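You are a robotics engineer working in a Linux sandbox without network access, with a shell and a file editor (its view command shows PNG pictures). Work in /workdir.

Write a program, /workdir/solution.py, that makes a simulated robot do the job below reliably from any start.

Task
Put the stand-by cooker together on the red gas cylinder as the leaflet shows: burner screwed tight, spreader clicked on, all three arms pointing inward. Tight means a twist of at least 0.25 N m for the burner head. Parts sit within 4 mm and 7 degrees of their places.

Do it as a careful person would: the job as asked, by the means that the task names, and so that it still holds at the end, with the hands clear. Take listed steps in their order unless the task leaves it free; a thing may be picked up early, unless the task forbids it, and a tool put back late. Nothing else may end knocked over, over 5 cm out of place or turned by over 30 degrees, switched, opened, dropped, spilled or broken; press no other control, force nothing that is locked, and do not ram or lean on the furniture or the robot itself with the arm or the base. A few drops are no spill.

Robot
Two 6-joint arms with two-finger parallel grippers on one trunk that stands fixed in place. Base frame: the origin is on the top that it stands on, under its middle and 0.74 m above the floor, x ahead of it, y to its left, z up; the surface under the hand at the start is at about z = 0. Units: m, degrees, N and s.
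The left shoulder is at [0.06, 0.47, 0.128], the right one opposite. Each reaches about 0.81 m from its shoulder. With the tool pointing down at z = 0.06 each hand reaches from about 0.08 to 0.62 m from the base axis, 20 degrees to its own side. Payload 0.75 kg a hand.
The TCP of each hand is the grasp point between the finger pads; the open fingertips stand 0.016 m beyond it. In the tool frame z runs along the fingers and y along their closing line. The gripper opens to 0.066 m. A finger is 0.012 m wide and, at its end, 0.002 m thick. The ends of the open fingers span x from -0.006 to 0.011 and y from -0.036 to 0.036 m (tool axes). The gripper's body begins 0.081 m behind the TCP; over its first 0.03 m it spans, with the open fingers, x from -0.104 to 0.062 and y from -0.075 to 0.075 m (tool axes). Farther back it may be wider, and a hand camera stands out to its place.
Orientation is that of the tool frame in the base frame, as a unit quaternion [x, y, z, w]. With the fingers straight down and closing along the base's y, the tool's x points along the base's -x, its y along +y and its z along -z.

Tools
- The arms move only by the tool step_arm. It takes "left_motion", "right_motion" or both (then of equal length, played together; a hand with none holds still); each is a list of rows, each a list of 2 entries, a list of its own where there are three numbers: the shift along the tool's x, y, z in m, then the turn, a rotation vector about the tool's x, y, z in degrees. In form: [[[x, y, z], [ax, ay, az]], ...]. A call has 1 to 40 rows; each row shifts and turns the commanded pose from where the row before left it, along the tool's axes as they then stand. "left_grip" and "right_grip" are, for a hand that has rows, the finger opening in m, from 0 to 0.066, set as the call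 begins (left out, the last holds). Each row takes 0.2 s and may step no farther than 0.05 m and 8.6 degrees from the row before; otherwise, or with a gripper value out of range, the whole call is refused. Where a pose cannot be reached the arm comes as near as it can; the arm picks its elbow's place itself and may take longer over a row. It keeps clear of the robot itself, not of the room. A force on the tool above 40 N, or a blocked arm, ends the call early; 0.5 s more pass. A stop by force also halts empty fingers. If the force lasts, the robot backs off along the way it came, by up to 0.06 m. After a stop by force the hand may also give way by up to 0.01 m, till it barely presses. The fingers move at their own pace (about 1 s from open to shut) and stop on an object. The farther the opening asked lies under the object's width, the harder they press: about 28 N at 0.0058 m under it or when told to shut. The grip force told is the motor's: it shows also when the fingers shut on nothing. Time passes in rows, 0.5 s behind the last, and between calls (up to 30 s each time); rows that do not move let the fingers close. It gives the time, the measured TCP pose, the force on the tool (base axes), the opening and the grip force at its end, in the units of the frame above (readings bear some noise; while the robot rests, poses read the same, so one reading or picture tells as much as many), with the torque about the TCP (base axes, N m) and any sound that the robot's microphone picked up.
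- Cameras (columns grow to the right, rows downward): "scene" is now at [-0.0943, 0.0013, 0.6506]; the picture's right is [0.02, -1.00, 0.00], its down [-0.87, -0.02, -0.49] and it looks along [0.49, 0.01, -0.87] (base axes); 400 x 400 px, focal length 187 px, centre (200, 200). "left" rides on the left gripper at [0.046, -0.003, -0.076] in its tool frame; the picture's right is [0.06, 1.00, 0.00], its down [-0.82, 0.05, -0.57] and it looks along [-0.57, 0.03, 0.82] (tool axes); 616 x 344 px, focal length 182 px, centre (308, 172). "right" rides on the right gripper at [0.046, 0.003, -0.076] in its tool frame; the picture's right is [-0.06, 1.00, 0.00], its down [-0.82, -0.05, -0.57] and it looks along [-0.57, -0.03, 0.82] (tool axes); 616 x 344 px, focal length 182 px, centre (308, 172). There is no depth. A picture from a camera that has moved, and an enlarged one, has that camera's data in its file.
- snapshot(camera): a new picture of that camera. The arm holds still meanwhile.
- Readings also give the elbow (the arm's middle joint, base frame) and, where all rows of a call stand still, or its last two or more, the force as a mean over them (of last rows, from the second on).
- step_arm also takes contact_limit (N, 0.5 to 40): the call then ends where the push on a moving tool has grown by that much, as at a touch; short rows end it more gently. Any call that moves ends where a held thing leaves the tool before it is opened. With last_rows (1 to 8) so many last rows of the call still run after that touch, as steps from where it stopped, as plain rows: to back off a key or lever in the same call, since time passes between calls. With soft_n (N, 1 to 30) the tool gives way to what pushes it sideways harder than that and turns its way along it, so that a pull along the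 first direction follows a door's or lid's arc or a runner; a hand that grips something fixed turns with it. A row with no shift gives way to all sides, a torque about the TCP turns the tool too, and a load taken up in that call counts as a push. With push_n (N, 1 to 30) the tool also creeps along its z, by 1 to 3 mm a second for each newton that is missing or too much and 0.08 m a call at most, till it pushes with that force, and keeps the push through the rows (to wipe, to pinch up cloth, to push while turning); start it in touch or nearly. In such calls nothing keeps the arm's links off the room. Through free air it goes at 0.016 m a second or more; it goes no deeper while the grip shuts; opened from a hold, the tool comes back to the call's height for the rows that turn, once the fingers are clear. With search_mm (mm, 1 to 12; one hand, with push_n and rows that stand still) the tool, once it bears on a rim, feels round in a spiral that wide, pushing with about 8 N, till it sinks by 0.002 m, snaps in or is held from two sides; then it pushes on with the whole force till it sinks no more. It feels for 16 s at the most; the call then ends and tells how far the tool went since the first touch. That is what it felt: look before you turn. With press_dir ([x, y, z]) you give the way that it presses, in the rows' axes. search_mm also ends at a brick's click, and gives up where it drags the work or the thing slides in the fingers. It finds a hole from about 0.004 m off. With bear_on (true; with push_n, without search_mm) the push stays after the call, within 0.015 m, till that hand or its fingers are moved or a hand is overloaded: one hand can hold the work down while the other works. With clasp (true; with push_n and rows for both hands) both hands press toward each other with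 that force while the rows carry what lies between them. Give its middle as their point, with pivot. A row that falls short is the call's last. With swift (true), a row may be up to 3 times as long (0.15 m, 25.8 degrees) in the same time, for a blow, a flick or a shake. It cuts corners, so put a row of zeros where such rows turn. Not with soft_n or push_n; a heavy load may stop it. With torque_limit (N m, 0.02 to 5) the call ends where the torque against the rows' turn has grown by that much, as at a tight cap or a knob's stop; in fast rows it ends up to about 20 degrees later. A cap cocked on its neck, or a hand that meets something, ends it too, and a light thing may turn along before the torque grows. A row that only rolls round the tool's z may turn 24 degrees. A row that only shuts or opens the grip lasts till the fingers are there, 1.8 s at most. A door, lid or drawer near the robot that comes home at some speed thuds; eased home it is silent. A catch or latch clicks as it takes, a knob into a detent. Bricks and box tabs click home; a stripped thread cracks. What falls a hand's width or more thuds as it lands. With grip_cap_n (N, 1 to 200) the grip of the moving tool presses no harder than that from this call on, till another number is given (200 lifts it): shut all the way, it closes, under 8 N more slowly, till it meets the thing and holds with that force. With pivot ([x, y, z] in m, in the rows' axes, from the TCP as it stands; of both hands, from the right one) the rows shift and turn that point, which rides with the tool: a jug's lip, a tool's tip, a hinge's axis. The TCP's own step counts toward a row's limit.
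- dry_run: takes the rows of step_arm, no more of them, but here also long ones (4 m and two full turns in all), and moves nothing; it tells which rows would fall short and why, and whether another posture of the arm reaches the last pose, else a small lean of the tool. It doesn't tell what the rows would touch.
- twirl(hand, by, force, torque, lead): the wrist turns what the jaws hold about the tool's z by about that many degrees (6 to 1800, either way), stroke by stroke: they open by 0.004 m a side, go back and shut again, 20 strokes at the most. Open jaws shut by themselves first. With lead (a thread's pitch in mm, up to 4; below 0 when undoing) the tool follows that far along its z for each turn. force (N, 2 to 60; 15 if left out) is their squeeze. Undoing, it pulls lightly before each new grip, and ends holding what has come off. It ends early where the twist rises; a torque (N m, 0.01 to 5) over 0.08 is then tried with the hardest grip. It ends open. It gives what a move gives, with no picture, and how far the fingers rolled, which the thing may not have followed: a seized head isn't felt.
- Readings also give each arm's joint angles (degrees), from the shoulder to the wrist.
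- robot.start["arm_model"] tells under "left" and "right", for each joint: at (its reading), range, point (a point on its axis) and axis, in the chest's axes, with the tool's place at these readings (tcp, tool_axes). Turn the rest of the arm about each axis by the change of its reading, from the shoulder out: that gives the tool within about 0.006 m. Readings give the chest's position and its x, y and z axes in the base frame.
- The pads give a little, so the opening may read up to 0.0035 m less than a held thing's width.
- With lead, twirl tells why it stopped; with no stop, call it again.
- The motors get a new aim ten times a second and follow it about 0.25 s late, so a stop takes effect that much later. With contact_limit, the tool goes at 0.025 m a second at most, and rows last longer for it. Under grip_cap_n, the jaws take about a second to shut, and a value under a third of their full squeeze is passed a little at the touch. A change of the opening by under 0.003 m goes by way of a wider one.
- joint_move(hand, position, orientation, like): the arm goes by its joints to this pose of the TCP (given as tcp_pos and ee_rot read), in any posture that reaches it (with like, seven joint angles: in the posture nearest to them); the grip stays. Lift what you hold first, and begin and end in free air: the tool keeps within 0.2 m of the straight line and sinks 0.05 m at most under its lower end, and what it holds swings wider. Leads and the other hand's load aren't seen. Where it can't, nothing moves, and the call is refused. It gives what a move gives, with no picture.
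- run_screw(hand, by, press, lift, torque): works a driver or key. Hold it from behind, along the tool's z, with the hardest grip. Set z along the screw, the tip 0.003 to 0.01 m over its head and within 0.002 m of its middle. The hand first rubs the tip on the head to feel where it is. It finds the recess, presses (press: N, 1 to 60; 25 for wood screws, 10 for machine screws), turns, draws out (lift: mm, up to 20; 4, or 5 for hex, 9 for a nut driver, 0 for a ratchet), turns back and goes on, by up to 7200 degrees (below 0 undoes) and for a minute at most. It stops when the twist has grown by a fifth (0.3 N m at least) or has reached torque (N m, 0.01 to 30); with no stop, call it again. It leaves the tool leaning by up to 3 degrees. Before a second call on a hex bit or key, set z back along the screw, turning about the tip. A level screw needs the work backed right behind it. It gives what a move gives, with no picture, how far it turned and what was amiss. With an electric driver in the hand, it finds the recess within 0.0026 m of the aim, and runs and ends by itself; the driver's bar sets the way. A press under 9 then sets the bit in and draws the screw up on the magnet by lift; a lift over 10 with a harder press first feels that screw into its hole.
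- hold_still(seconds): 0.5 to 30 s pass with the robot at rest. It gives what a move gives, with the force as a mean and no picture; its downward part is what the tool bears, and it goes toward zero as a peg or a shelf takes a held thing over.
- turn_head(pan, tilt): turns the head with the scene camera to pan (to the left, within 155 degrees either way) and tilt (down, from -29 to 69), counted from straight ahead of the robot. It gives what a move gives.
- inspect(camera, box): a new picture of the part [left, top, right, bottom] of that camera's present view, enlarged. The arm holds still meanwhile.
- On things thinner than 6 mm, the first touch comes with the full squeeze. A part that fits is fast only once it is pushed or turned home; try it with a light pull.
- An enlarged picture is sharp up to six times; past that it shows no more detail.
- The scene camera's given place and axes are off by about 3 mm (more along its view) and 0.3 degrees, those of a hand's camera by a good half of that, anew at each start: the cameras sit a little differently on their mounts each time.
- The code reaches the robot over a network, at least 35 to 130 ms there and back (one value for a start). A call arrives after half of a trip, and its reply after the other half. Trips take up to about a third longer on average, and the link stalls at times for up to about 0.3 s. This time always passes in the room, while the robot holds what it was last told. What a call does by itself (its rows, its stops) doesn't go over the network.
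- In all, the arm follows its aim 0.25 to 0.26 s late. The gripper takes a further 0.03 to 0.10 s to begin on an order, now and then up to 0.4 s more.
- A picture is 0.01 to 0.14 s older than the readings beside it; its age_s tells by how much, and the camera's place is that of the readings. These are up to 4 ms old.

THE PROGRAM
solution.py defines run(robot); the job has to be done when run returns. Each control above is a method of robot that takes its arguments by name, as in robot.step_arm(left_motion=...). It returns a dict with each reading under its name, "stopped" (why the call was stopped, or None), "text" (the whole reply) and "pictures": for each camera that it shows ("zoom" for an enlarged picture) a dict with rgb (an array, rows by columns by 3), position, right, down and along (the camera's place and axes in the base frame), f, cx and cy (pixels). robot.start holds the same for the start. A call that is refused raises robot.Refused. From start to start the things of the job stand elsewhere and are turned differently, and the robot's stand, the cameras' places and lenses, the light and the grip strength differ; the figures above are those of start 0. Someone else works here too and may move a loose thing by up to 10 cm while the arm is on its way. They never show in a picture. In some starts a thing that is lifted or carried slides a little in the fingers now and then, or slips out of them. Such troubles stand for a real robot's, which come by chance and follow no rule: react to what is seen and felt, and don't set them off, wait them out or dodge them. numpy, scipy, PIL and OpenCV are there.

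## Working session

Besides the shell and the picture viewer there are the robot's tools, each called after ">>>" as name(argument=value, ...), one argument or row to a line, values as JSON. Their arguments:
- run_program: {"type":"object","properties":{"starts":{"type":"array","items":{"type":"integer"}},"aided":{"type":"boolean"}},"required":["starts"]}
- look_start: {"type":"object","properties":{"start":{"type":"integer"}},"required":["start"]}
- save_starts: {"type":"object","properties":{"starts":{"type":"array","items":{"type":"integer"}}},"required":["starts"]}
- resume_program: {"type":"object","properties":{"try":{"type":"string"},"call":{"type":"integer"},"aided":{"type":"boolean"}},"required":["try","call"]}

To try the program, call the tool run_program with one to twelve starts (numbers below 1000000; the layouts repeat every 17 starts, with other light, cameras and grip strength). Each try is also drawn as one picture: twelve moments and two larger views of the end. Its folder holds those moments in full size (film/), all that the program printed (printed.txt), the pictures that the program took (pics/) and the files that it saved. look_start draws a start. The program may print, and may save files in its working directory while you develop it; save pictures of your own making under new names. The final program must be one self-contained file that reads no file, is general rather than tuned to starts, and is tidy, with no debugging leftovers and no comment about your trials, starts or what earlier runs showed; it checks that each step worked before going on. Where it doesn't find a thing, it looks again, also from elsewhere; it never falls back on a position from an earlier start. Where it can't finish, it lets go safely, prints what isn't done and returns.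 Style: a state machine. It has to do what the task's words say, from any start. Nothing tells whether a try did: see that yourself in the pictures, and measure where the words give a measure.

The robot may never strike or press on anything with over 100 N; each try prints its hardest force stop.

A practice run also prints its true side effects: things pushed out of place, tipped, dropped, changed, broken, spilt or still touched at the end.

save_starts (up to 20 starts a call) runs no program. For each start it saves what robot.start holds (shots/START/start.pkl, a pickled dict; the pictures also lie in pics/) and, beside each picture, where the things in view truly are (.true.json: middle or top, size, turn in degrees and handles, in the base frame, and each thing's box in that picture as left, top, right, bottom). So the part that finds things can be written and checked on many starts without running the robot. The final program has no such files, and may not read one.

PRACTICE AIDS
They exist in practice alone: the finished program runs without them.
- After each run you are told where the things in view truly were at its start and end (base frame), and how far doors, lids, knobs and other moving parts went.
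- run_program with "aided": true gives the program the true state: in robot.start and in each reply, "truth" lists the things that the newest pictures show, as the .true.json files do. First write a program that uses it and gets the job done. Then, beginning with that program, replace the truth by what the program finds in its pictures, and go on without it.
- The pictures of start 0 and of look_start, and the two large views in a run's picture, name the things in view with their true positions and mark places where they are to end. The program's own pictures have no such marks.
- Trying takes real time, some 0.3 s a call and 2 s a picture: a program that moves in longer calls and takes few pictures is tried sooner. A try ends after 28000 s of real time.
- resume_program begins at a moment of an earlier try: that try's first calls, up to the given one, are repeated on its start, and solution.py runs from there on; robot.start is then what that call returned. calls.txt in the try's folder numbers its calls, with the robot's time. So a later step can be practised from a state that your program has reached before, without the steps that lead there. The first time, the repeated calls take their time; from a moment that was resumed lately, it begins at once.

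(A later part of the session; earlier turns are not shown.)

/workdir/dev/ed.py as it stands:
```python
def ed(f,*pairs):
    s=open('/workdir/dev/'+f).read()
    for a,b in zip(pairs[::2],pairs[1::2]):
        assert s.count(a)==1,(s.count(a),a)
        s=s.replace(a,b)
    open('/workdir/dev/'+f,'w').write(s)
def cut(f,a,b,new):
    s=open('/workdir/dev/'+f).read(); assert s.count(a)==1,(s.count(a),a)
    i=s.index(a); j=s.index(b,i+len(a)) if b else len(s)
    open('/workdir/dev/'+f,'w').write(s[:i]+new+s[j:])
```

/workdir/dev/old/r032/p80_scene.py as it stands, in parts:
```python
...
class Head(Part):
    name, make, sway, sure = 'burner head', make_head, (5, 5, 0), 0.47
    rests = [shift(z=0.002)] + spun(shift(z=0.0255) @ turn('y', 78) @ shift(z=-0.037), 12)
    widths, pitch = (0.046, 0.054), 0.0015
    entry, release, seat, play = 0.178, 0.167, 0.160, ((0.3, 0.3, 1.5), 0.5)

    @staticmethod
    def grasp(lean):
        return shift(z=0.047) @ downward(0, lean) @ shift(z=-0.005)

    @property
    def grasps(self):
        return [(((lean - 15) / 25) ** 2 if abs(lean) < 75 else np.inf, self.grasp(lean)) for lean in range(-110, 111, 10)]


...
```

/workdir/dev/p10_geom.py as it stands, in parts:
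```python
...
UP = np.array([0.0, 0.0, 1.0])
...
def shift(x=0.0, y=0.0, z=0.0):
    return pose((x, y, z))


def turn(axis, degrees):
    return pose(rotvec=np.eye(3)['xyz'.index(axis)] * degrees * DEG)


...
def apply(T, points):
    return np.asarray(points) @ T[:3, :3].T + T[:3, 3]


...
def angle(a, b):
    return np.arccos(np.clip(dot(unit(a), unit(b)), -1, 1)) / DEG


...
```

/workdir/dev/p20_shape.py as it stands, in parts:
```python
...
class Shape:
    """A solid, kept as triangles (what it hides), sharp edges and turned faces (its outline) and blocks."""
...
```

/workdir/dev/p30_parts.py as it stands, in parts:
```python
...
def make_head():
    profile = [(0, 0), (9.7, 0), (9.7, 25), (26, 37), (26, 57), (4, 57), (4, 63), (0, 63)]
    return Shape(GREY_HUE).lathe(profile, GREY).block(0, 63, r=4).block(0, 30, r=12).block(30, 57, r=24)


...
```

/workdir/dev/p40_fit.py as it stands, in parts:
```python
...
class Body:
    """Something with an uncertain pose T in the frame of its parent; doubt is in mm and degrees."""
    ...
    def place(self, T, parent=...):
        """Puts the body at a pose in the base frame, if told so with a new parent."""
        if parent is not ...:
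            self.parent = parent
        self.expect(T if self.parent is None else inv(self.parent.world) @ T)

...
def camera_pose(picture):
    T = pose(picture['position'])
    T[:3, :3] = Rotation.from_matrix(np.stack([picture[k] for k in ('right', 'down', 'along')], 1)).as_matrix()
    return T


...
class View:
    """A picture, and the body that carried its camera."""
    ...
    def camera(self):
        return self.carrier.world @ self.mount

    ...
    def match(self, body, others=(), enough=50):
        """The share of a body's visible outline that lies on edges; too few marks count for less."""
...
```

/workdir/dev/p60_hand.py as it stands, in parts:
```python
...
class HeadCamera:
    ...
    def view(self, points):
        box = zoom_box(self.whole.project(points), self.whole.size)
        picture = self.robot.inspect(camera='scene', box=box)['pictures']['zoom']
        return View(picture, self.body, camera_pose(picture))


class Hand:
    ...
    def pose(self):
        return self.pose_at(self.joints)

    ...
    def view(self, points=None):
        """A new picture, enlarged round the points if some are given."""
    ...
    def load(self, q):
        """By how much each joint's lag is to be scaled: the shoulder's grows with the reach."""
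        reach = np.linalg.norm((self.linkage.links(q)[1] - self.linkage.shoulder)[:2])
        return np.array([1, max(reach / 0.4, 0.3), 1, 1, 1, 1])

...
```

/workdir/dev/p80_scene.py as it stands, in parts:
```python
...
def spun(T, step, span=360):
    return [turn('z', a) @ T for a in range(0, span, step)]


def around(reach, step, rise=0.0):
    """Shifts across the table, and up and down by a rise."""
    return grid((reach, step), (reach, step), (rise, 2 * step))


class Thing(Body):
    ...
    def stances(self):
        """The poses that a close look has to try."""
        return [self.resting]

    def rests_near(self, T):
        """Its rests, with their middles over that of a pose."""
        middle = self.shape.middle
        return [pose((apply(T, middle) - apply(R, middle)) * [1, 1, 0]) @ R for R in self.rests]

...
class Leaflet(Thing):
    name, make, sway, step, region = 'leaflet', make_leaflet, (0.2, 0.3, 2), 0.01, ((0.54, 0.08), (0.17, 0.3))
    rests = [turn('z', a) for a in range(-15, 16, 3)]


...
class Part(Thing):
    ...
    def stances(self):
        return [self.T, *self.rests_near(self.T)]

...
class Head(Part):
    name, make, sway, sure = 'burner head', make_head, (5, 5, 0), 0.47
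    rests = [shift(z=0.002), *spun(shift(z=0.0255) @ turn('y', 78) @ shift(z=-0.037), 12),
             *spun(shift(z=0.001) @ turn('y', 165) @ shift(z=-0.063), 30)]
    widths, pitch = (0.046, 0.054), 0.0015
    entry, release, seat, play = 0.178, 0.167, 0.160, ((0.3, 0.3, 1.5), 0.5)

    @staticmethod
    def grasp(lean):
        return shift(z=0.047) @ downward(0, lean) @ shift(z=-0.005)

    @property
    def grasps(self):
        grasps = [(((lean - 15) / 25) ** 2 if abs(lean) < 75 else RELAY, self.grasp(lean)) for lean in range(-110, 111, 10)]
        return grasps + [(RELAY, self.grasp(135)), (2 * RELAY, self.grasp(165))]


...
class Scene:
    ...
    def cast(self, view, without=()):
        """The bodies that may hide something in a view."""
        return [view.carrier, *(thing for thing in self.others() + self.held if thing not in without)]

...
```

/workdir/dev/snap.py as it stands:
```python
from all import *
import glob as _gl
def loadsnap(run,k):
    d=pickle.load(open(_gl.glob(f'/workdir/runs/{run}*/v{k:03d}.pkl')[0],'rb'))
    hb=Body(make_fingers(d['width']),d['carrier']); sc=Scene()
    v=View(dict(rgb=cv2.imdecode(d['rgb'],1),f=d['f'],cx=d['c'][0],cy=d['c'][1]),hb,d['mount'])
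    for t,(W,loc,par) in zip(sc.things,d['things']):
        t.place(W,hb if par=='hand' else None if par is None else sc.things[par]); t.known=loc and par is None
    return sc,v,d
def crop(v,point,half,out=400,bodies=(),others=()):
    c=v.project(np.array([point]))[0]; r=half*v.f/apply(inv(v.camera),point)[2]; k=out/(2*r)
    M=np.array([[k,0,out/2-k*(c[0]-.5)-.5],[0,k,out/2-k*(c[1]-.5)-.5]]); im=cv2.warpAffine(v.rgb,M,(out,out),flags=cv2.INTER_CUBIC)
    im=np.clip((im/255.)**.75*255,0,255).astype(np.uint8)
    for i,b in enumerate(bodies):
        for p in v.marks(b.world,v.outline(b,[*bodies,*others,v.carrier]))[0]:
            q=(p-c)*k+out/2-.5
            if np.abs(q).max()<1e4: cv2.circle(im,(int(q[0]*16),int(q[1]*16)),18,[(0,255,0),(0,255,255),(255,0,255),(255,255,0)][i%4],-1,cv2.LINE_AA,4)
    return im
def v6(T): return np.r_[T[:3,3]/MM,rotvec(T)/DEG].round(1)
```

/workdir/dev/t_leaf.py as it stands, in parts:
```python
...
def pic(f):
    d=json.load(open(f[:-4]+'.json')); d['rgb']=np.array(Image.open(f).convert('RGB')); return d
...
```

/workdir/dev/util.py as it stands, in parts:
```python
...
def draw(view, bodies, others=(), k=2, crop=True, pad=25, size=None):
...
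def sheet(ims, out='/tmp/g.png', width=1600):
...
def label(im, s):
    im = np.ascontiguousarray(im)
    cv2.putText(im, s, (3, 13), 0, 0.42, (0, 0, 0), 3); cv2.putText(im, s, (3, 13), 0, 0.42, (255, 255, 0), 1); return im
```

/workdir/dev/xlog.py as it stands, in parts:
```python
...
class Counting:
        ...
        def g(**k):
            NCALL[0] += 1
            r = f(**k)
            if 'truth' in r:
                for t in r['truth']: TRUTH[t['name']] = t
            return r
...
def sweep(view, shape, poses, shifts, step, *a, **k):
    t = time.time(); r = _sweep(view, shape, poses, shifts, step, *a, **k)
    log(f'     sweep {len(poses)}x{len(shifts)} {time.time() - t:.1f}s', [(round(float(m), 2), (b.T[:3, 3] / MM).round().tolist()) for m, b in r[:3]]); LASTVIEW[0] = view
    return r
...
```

```bash
cd /workdir/dev; ls ../runs/034_start224/pics | grep png | sed -n '300,345p' | tr '\n' ' '; python3 - <<'E'
from util import *
fs=sorted(glob.glob('/workdir/runs/034_start224/pics/*.png'))
sel=[f for f in fs if 308<=int(f.split('/')[-1][:3])<=319]
ims=[label(cv2.resize(np.array(Image.open(f).convert('RGB')),(400,400)),f.split('/')[-1]) for f in sel]
sheet(ims,'/tmp/g.png',1620)
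E
```

```text
(no output)
```

View /tmp/g.png

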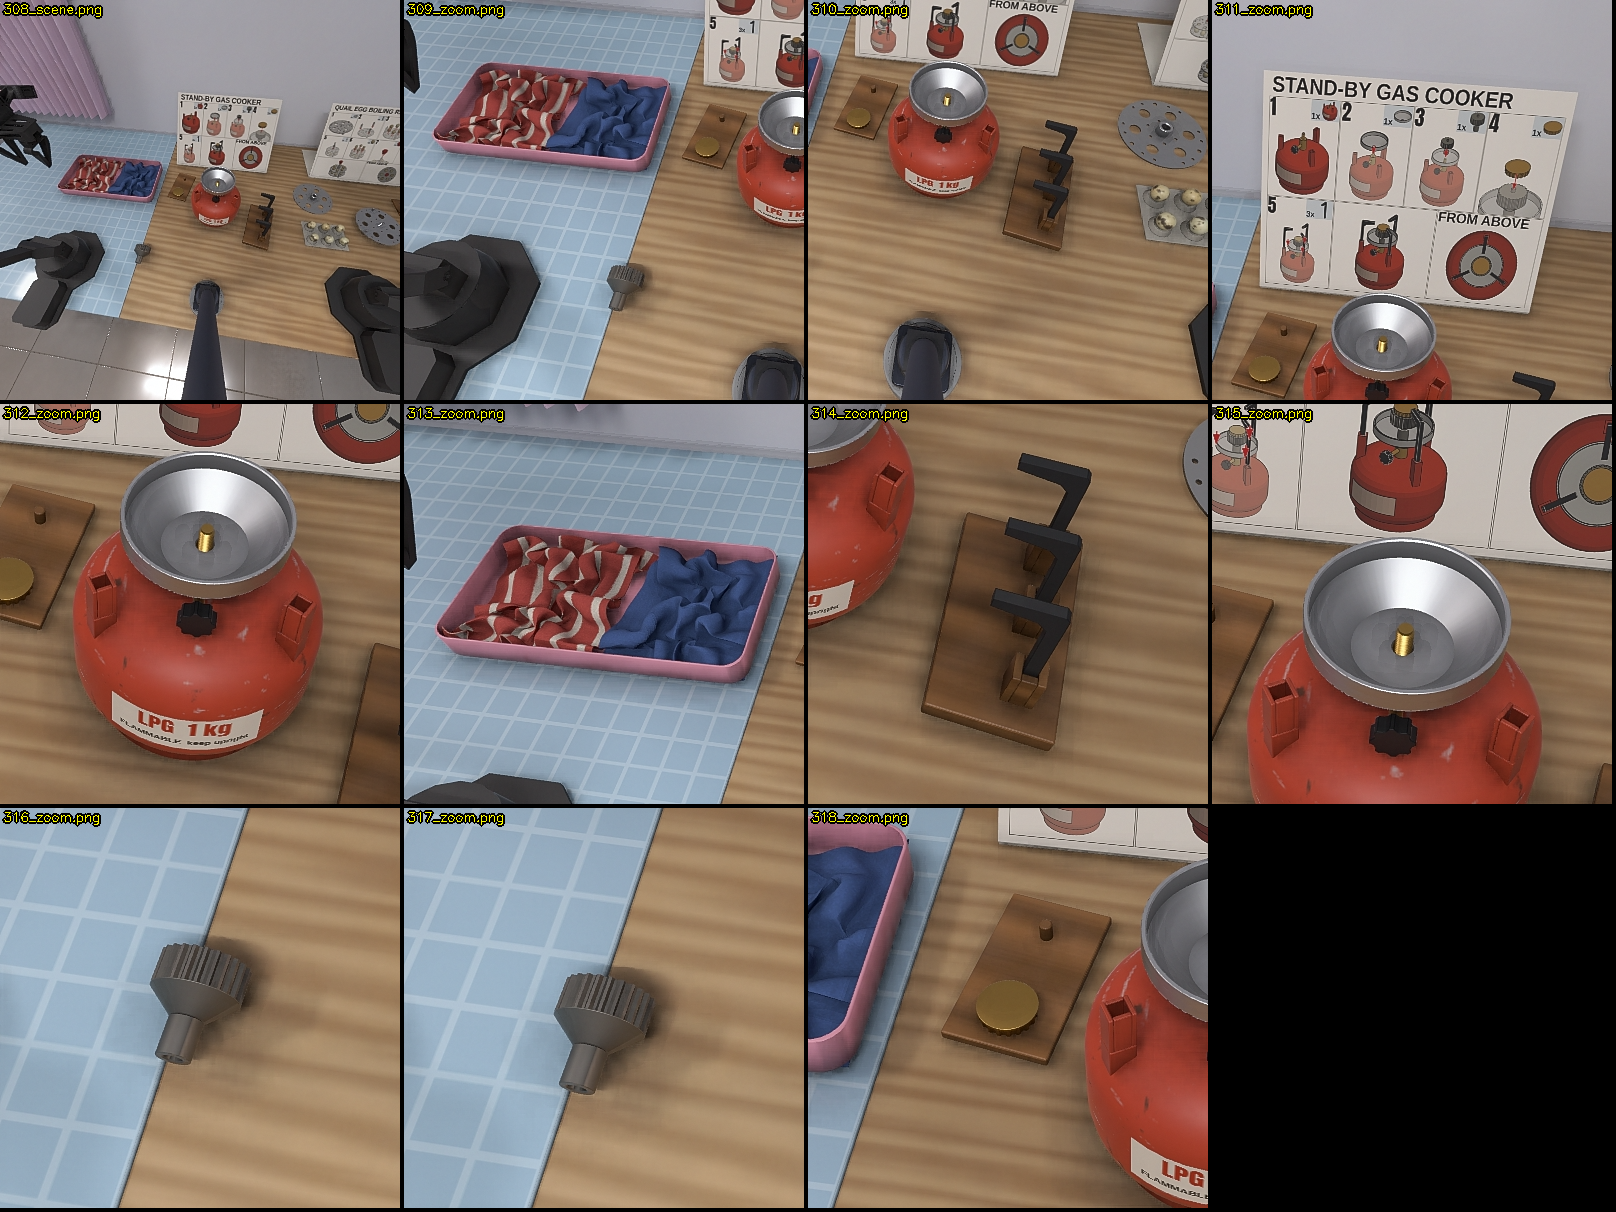

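```bash
cd /workdir/dev; cat all.py; cat t_leaf.py | head -20; cat > t_h1.py <<'E'
from all import *
from t_leaf import pic
E
sed -n 1,30p t_hole.py
```

```text
import sys; sys.path.insert(0,'/workdir/dev')
from util import *
from util import grid as gridpic
import glob as _g
for _f in sorted(_g.glob('/workdir/dev/p[0-9]*_*.py')): exec(compile(open(_f).read(),_f,'exec'))
def readpose(r, h):
    T = np.eye(4); T[:3, :3] = Rotation.from_quat(r[h + '_ee_rot']).as_matrix(); T[:3, 3] = r[h + '_tcp_pos']; return T
def start(n): return pickle.load(open(f'/workdir/shots/{n}/start.pkl','rb'))
def tune(make,D,keys,S,sweeps=4,delta=0.5,others=lambda v:(),spreads=(1,.5)):
    for it in range(sweeps):
        for v,b,w in S: b.shape=make(D,b)
        for v,b,w in S: fit([(v,b)],others(v),spreads=spreads)
        def sc(D):
            t=0;n=0
            for v,b,w in S:
                b.shape=make(D,b); rows=v.outline(b,others(v)); px,nr,dp=v.marks(b.world,rows)
                o,c=v.edges_near(px,nr,rows[:,6:9],4.)
                wt=rows[:,9]*v.holds(px)
                t+=w*((c*np.exp(-.5*(o/np.hypot(.8,.3*MM*v.f/dp)[:,None])**2)).max(1)@wt)/wt.sum(); n+=w
            return t/n
        s0=sc(D)
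        for k in keys:
            d=delta
            a,c=sc({**D,k:D[k]-d}),sc({**D,k:D[k]+d})
            den=a+c-2*s0
            x=np.clip((a-c)/(2*den),-2,2) if den<0 else 2*np.sign(c-a)
            s1=sc({**D,k:D[k]+x*d})
            if s1>s0: D[k]+=x*d; s0=s1
        print(round(s0,4),{k:round(float(D[k]),2) for k in keys},flush=True)
    for v,b,w in S: b.shape=make(D,b)
from snap import *
import glob, json, re
def pic(f):
    d=json.load(open(f[:-4]+'.json')); d['rgb']=np.array(Image.open(f).convert('RGB')); return d
if __name__=='__main__':
  ims=[]
  for r in ('032_start224','032_start248','032_start253','032_start222','032_start238','032_start240'):
    fs=sorted(glob.glob(f'/workdir/runs/{r}/pics/*.png')); i=[k for k,f in enumerate(fs) if 'scene' in f and '000_' not in f][0]
    line=[l for l in open(f'/workdir/runs/{r}/log.txt') if 'spot leaflet' in l][0]; v=np.array(re.findall(r'-?[\d.]+',line.split('[')[1]),float)
    p=pic(fs[i+3]); view=View(p,Body(Shape(),np.eye(4)),camera_pose(p)); b=Body(make_leaflet(),pose(v[:3]*MM,v[3:]*DEG))
    ims.append(cv2.resize(draw(view,[b]),(530,530)))
  sheet(ims,'/tmp/g.png',1620)
from snap import *
import re
def ratio(self, view, T):
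    under = apply(inv(T), view.camera[:3, 3])[2] < 0
    face = apply(T, grid((0.012, MM), (0.012, MM), (0, 1)) + self.crown * UP * (not under))
    light = cv2.GaussianBlur(sample(view.rgb, view.project(face)).mean(-1).reshape(25, 25), (0, 0), 1.2) + 5
    return (light / cv2.morphologyEx(light, cv2.MORPH_CLOSE, np.ones((13, 13))))[7:-7, 7:-7].min()
import glob
for run in sorted(glob.glob('/workdir/runs/03[12]_*')):
    o=[]
    for f in sorted(glob.glob(run+'/v*_sight_flamespreader.jpg')):
        k=int(f.split('/')[-1][1:4]); sc,v,d=loadsnap(run.split('/')[-1],k); o.append(f'{k}:{ratio(sc.spreader,v,sc.spreader.world):.2f}')
    print(run[-12:],*o)
```

```bash
cd /workdir/dev; cat > t_h1.py <<'E'
from snap import *
from t_leaf import pic
p=pic('/workdir/runs/034_start224/pics/317_zoom.png')
cam=Body(Shape(),np.eye(4)); view=View(p,cam,camera_pose(p))
cam.place(pose(-view.camera[:3,2]*(-0.0067)/view.camera[2,2]))
h=Head(); T=shift(0.115,0.226,0.0)@shift(z=0.002)
ims=[]
for name,rests in (('78',spun(shift(z=0.0255) @ turn('y', 78) @ shift(z=-0.037), 12)),('90',spun(shift(z=0.026) @ turn('y', 90) @ shift(z=-0.047), 12)),('all',Head.rests)):
    h.rests=rests
    r=sweep(view,h.shape,h.rests_near(T),around(0.02,0.002),0.002,((4,4,0),h.sway),[cam],level=True)
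    print(name,[(round(m,2),v6(b.T)[:3].tolist(),round(angle(b.T[:3,2],UP)),round(view.match(b),2),apply(b.T,b.shape.middle).round(3)) for m,b in r[:3]])
    ims.append(draw(view,[r[0][1]],size=(500,500)))
sheet(ims)
E
python3 t_h1.py
```

```text
78 [(np.float64(0.56), [72.4, 241.9, 18.4], 88, np.float64(0.56), array([0.104, 0.241, 0.019])), (np.float64(0.32), [161.8, 235.2, 17.3], 83, np.float64(0.33), array([0.131, 0.237, 0.021])), (np.float64(0.3), [76.7, 229.7, 17.9], 76, np.float64(0.3), array([0.107, 0.231, 0.026]))]
90 [(np.float64(0.53), [70.0, 239.1, 26.0], 89, np.float64(0.54), array([0.101, 0.238, 0.026])), (np.float64(0.35), [77.3, 222.9, 26.0], 97, np.float64(0.34), array([0.107, 0.233, 0.022])), (np.float64(0.35), [71.1, 233.6, 26.0], 82, np.float64(0.34), array([0.102, 0.231, 0.03 ]))]
all [(np.float64(0.42), [120.6, 229.9, 62.5], 166, np.float64(0.42), array([0.119, 0.237, 0.032])), (np.float64(0.39), [120.8, 221.6, 62.1], 163, np.float64(0.39), array([0.119, 0.23 , 0.032])), (np.float64(0.39), [108.3, 228.0, 2.0], 2, np.float64(0.39), array([0.109, 0.227, 0.033]))]
```

View /tmp/g.png

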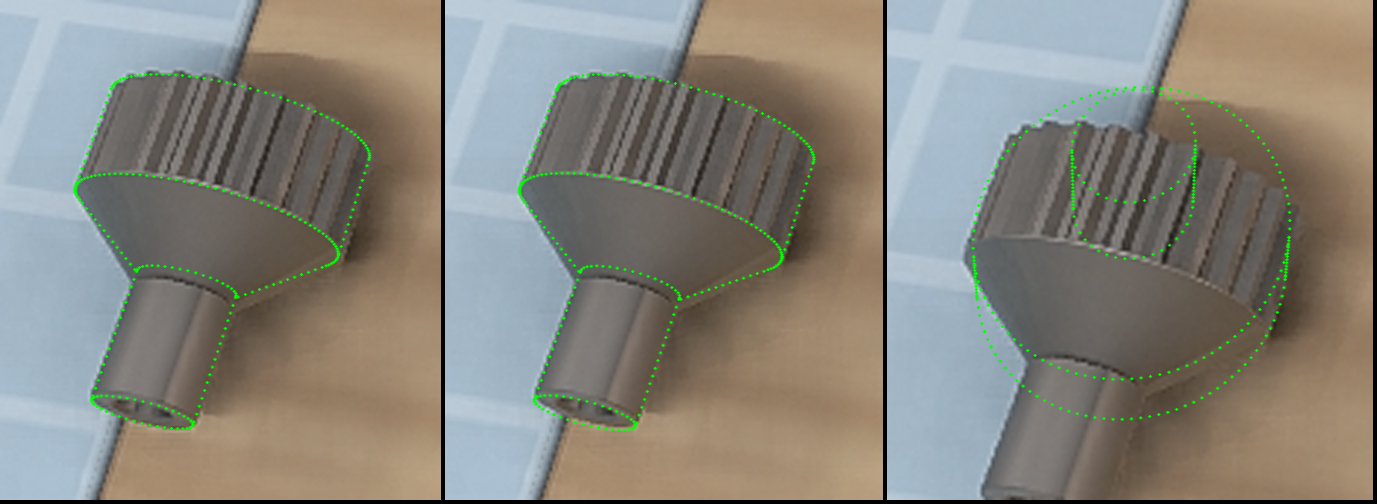

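```bash
cd /workdir/dev; cat > t_h2.py <<'E'
from snap import *
import glob
for f in sorted(glob.glob('/workdir/runs/0[23][0-9]_*/v*_sight_burnerhead.jpg')):
    run=f.split('/')[-2]; k=int(f.split('/')[-1][1:4])
    try: sc,v,d=loadsnap(run,k)
    except Exception as e: continue
    W=d['things'][4][0] if len(d['things'])>=13 else None
    if W is None: continue
    a=angle(W[:3,2],UP)
    if a>20: print(run,k,round(a),v6(W))
E
python3 t_h2.py; python3 - <<'E'
import json
for n in (2,3,0):
    for t in json.load(open(f'/workdir/shots/{n}/pics/000_scene.true.json')) if isinstance(json.load(open(f'/workdir/shots/{n}/pics/000_scene.true.json')),list) else json.load(open(f'/workdir/shots/{n}/pics/000_scene.true.json'))['things']:
        if 'head' in t['name']: print(n,t)
E
```

```text
032_start224 29 78 [485.5 191.4  19.9 -53.1  64.6  67.1]
032_start240 25 78 [455.8 279.7  18.3 -59.8  59.9  72.9]
034_start224 9 165 [ 540.9  202.5   66.6 -163.9   45.1   18.4]
034_start224 14 65 [ 223.6  168.6    9.    69.5   34.5 -108. ]
034_start224 18 180 [ 168.2   96.1   65.1 -173.5  -46.3   -0.2]
2 {'name': 'burner head', 'centre': [0.456, 0.311, 0.024], 'size': [0.052, 0.051, 0.063], 'yaw': -7.0, 'tilt': 78, 'foot_top_z': [-0.016, 0.064], 'box': [147, 162, 162, 174]}
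3 {'name': 'burner head', 'centre': [0.49, 0.219, 0.024], 'size': [0.052, 0.051, 0.063], 'yaw': -25.0, 'tilt': 78, 'foot_top_z': [-0.018, 0.066], 'box': [170, 138, 185, 151]}
0 {'name': 'burner head', 'centre': [0.489, 0.112, 0.032], 'size': [0.052, 0.051, 0.063], 'yaw': -152.0, 'tilt': 0, 'foot_top_z': [0.0, 0.063], 'box': [171, 143, 184, 158]}
```

```bash
cd /workdir/dev; python3 - <<'E'
from ed import *
ed('p80_scene.py',
"""    rests = [shift(z=0.002), *spun(shift(z=0.0255) @ turn('y', 78) @ shift(z=-0.037), 12),
             *spun(shift(z=0.001) @ turn('y', 165) @ shift(z=-0.063), 30)]
""",
"""    rests = [shift(z=0.002)]
    rests += [T for tilt in (66, 78, 90) for T in spun(shift(z=0.025) @ turn('y', tilt) @ shift(z=-0.037), 12)]
    rests += [turn('z', a) @ shift(z=0.001) @ turn('y', 165) @ shift(z=-0.063) @ turn('z', a) for a in range(0, 360, 30)]
""")
E
cat > t_h3.py <<'E'
from snap import *
from t_leaf import pic
import time
ims=[]
def go(f,T):
    p=pic(f); cam=Body(Shape(),np.eye(4)); view=View(p,cam,camera_pose(p))
    cam.place(pose(-view.camera[:3,2]*(-0.0067)/view.camera[2,2]))
    h=Head(); t=time.time()
    r=sweep(view,h.shape,h.rests_near(T),around(0.02,0.002),0.002,((4,4,0),h.sway),[cam],level=True)
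    print(f'{time.time()-t:.1f}',[(round(float(m),2),round(angle(b.T[:3,2],UP))) for m,b in r])
    ims.append(draw(view,[r[0][1]],size=(300,300)))
for k in (316,317): go(f'/workdir/runs/034_start224/pics/{k}_zoom.png',shift(0.115,0.226,0.0))
for run,k in (('032_start224',29),('032_start240',25),('034_start224',9),('034_start224',14),('034_start224',18),('032_start222',None),('032_start230',None),('032_start234',None)):
    if k is None: k=int(sorted(glob.glob(f'/workdir/runs/{run}/v*_sight_burnerhead.jpg'))[0].split('/')[-1][1:4])
    sc,v,d=loadsnap(run,k); h=sc.head; t=time.time()
    r=sweep(v,h.shape,h.stances[1:],around(0.02,0.002,0.008),0.002,(3,h.sway),sc.cast(v,[h]),8)
    print(run,k,round(angle(h.T[:3,2],UP)),f'{time.time()-t:.1f}',[(round(float(m),2),round(angle(b.T[:3,2],UP))) for m,b in r])
    ims.append(draw(v,[r[0][1]],size=(300,300)))
sheet(ims)
E
python3 t_h3.py
```

```text
0.9 [(0.55, 88), (0.36, 2), (0.33, 165), (0.3, 71), (0.3, 78), (0.23, 63)]
0.6 [(0.54, 89), (0.39, 2), (0.32, 83), (0.31, 70), (0.3, 164), (0.23, 65)]
032_start224 29 78 1.3 [(0.67, 78), (0.39, 87), (0.39, 163), (0.36, 68), (0.32, 66), (0.25, 87), (0.23, 91), (0.22, 90)]
032_start240 25 78 1.8 [(0.68, 78), (0.39, 167), (0.38, 167), (0.38, 161), (0.37, 167), (0.36, 62), (0.35, 164), (0.33, 167)]
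034_start224 9 165 1.9 [(0.78, 165), (0.76, 165), (0.52, 170), (0.51, 169), (0.48, 165), (0.48, 164), (0.46, 167), (0.44, 170)]
034_start224 14 65 1.6 [(0.74, 65), (0.74, 65), (0.74, 65), (0.73, 65), (0.46, 168), (0.45, 166), (0.42, 165), (0.36, 4)]
034_start224 18 180 1.1 [(0.96, 173), (0.86, 169), (0.8, 170), (0.78, 165), (0.78, 165), (0.78, 163), (0.77, 169), (0.73, 165)]
032_start222 24 0 1.8 [(0.79, 0), (0.79, 0), (0.79, 0), (0.79, 0), (0.52, 15), (0.39, 162), (0.37, 161), (0.26, 165)]
032_start230 23 0 1.1 [(0.71, 0), (0.71, 0), (0.7, 0), (0.46, 163), (0.41, 65), (0.36, 161), (0.34, 57), (0.32, 165)]
032_start234 26 0 1.4 [(0.68, 0), (0.68, 0), (0.68, 0), (0.67, 1), (0.39, 161), (0.38, 160), (0.24, 165), (0.24, 161)]
```

View /tmp/g.png

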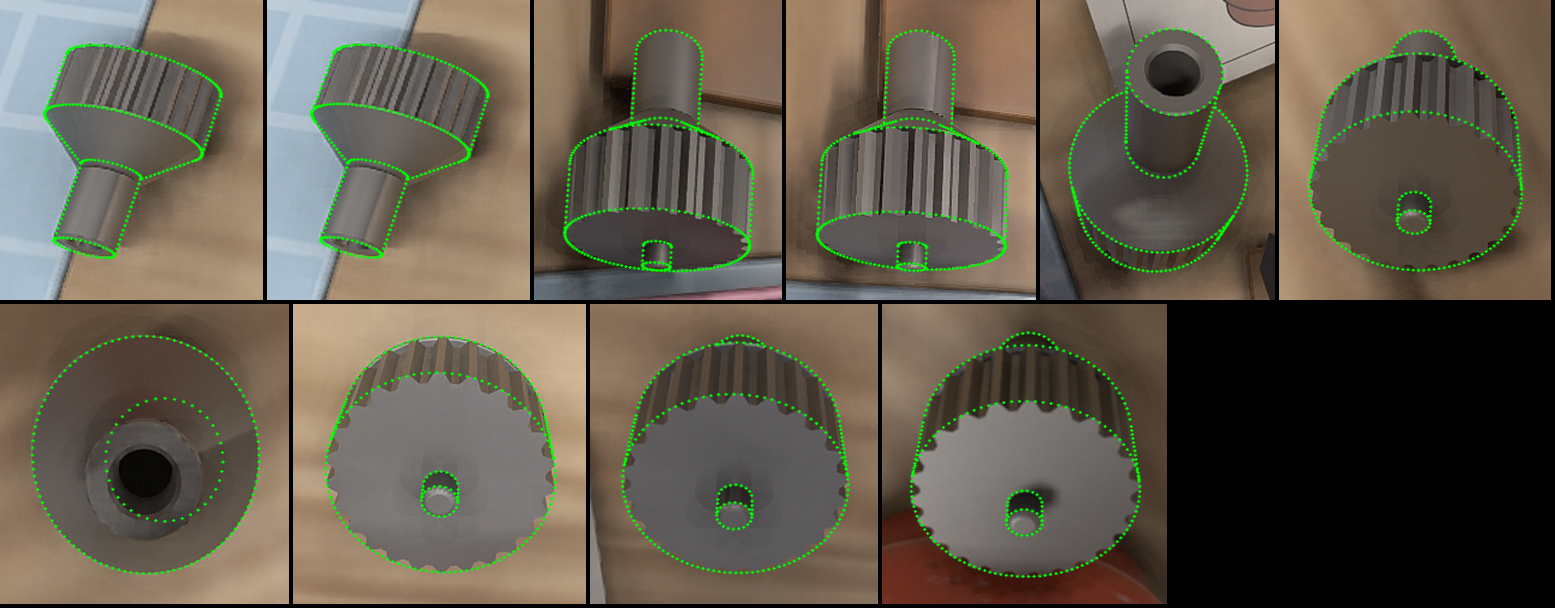

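```bash
cd /workdir/dev; python3 - <<'E'
from ed import *
ed('p30_parts.py',"profile = [(0, 0), (9.7, 0), (9.7, 25),","profile = [(0, 1.5), (4.8, 1.5), (6.6, 0), (9.7, 0), (9.7, 25),")
E
python3 t_h3.py; cat tp.sh; bash tp.sh | sed -E 's/ \[[^]]*\]//g' | cut -c1-220
```

```text
0.7 [(0.54, 89), (0.36, 2), (0.33, 165), (0.3, 71), (0.3, 78), (0.23, 63)]
0.9 [(0.53, 89), (0.39, 2), (0.32, 83), (0.31, 70), (0.28, 164), (0.23, 65)]
032_start224 29 78 2.1 [(0.67, 78), (0.46, 71), (0.39, 87), (0.36, 68), (0.32, 66), (0.25, 87), (0.23, 91), (0.22, 90)]
032_start240 25 78 1.9 [(0.68, 78), (0.54, 71), (0.5, 75), (0.38, 167), (0.36, 62), (0.35, 65), (0.32, 65), (0.25, 88)]
034_start224 9 165 1.5 [(0.75, 164), (0.75, 164), (0.73, 165), (0.5, 166), (0.48, 169), (0.42, 168), (0.34, 165), (0.28, 165)]
034_start224 14 65 1.3 [(0.74, 65), (0.74, 65), (0.74, 65), (0.73, 65), (0.42, 166), (0.4, 164), (0.36, 4), (0.31, 82)]
034_start224 18 180 1.2 [(0.73, 169), (0.73, 170), (0.72, 170), (0.71, 164), (0.71, 165), (0.69, 167), (0.66, 165), (0.45, 168)]
032_start222 24 0 1.4 [(0.79, 0), (0.79, 0), (0.79, 0), (0.79, 0), (0.52, 15), (0.4, 162), (0.27, 87), (0.25, 74)]
032_start230 23 0 1.1 [(0.71, 0), (0.71, 0), (0.7, 0), (0.41, 65), (0.38, 64), (0.34, 57), (0.34, 161), (0.33, 168)]
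032_start234 26 0 2.2 [(0.68, 0), (0.68, 0), (0.68, 0), (0.28, 76), (0.28, 74), (0.26, 162), (0.25, 73), (0.23, 70)]
python3 t_plan.py 0 1 2 3 4 5 6 7 8 > /tmp/a.txt 2>&1 & python3 t_plan.py 9 10 11 12 13 14 15 16 > /tmp/b.txt 2>&1; wait; cat /tmp/a.txt /tmp/b.txt | grep -v 'leaflet True'
0 lsh> L0 lhe> L20 TURN l L0 320 e49 r-0 p101 lsp> L10 rF0>2 L10 rE2>0 L50 rW1>1 L42 4s
1 lsh> L0 lhe> L10 TURN l L0 320 e73 r-0 p92 lsp> L0 lF2>1 L0 rW0>2 L50 rF1>0 L40 4s
2 lsh> L0 lhe> L-20 TURN l L0 320 e64 r-0 p95 lsp> L10 rF0>2 L20 lE2>1 L50 rE1>0 L42 3s
3 lsh> L-10 lhe> L50 TURN l L16 140 e39 r-16 p100 lsp> L20 rE2>0 L42 rW0>1 L42 rF1>2 L10 5s
4 lsh> L0 rhe> L10 TURN r L0 320 e62 r0 p96 lsp> L20 rE2>0 L42 rW0>1 L35 rF1>2 L0 4s
5 lsh> L0 lhe> L20 TURN l L0 320 e58 r-0 p98 lsp> L10 rF0>2 L10 lE2>1 L50 rE1>0 L42 4s
6 lsh> L20 lhe> L30 TURN r L0 320 e52 r0 p100 lsp> L-30 rF0>2 L10 rE2>0 L42 rW1>1 L42 4s
7 lsh> L0 lhe> L10 TURN l L0 320 e69 r-0 p93 lsp> L10 rF0>2 L10 lF0*>1 L0 rE2>0 L50 rF1>2 L10 5s
8 lsh> L-10 lhe> L20 TURN r L0 320 e39 r0 p105 lsp> L20 rE2>0 L42 rW0>1 L42 rF1>2 L0 3s
9 lsh> L0 lhe> L20 TURN l L0 320 e43 r-0 p103 lsp> L10 rF0>2 L10 rE2>0 L42 lE0*>1 L42 rF1>2 L10 5s
10 lsh> L0 lhe> L10 TURN l L0 320 e85 r-0 p89 lsp> L0 rF0>2 L40 lF2>0 L0 lE1>1 L42 5s
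11 lsh> L0 lhe> L30 TURN l L0 320 e73 r-0 p92 lsp> L-10 rF0>2 L20 lF0*>1 L0 rE2>0 L50 rF1>2 L20 5s
12 lsh> L0 rhe> L20 TURN l L0 320 e59 r-0 p97 lsp> L10 rF0>2 L10 rE2>0 L42 lE0*>1 L42 rF1>2 L10 4s
13 lsh> L0 lhe> L10 TURN l L0 320 e65 r-0 p95 lsp> L10 rF0>2 L30 lF0*>1 L0 rE2>0 L57 rF1>2 L30 4s
14 lsh> L0 lhe> L20 TURN l L0 320 e44 r-0 p103 lsp> L10 rF0>2 L10 rE2>0 L50 rW1>1 L42 4s
15 lsh> L0 lhe> L10 TURN l L0 320 e72 r-0 p92 lsp> L0 rF0>2 L10 lF0*>1 L0 rE2>0 L42 rF1>2 L10 6s
16 lsh> L0 rhe> L20 TURN l L0 320 e48 r-0 p101 lsp> L10 rF0>2 L10 rE2>0 L42 rW1>1 L42 4s
```

View /tmp/g.png

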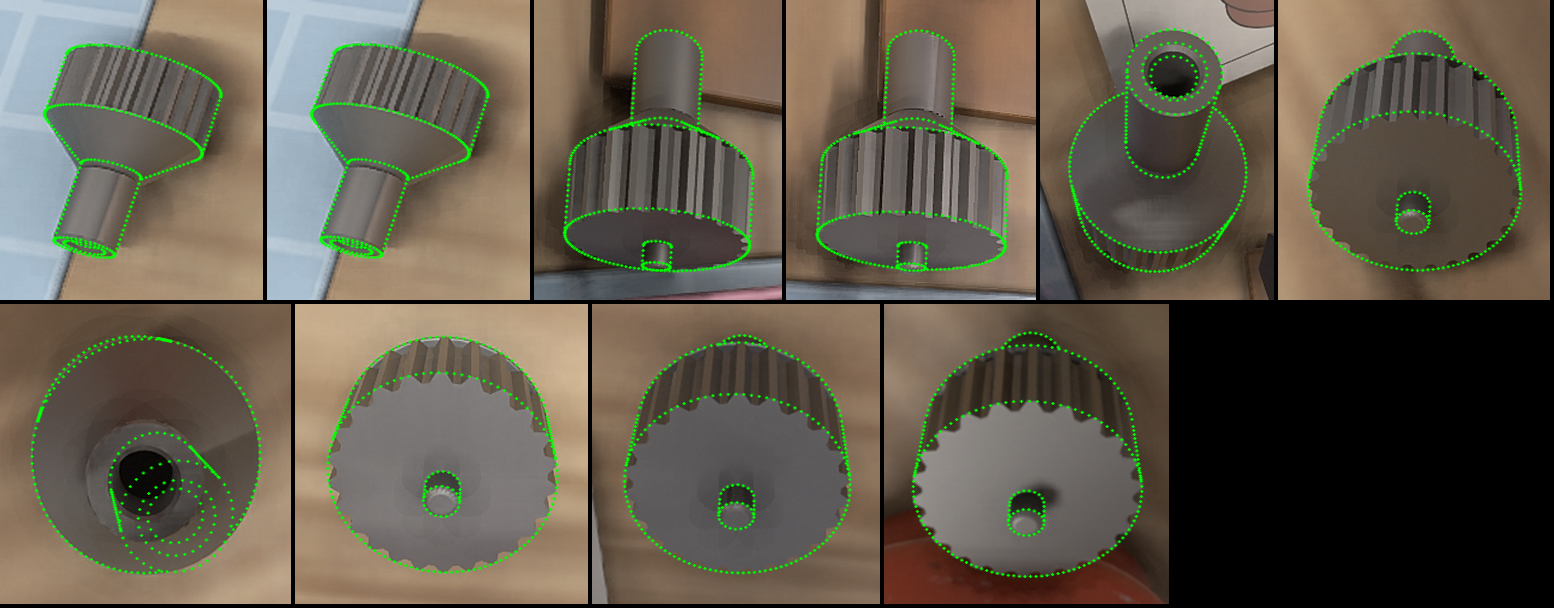

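```bash
cd /workdir/dev; python3 - <<'E'
from ed import *
ed('p80_scene.py',"    rests = [shift(z=0.002)]\n","    rests = [shift(z=0.002), shift(z=0.063) @ turn('y', 180)]\n")
ed('p80_scene.py',"""0.01, ((0.54, 0.08), (0.17, 0.3))
""","""0.01, ((0.54, 0.08), (0.17, 0.3))
    sure = 0.58
""")
E
python3 t_h3.py | sed -n 7p; cat build.sh; ./build.sh dev/xlog.py 2>&1 | tail -3; cd /workdir; ls -la solution.py; tail -3 solution.py | cut -c1-120; python3 -c "import ast;ast.parse(open('solution.py').read())"
```

```text
034_start224 18 180 1.9 [(1.02, 180), (1.02, 180), (1.02, 180), (0.73, 169), (0.69, 168), (0.69, 167), (0.69, 165), (0.45, 168)]
#!/bin/bash
cd /workdir; cat dev/p[0-9]*_*.py "$@" > solution.py; python3 -c "import ast;ast.parse(open('solution.py').read())"
-rw-r--r-- 1 agent agent 114001 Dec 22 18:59 solution.py
    try: job.run()
    except Exception: log(traceback.format_exc()); print('CRASH', traceback.format_exc()[-300:])
    finally: log('END', job.undone, dict(job.setbacks), f'real={time.time() - T0[0]:.0f} calls={NCALL[0]}')
```

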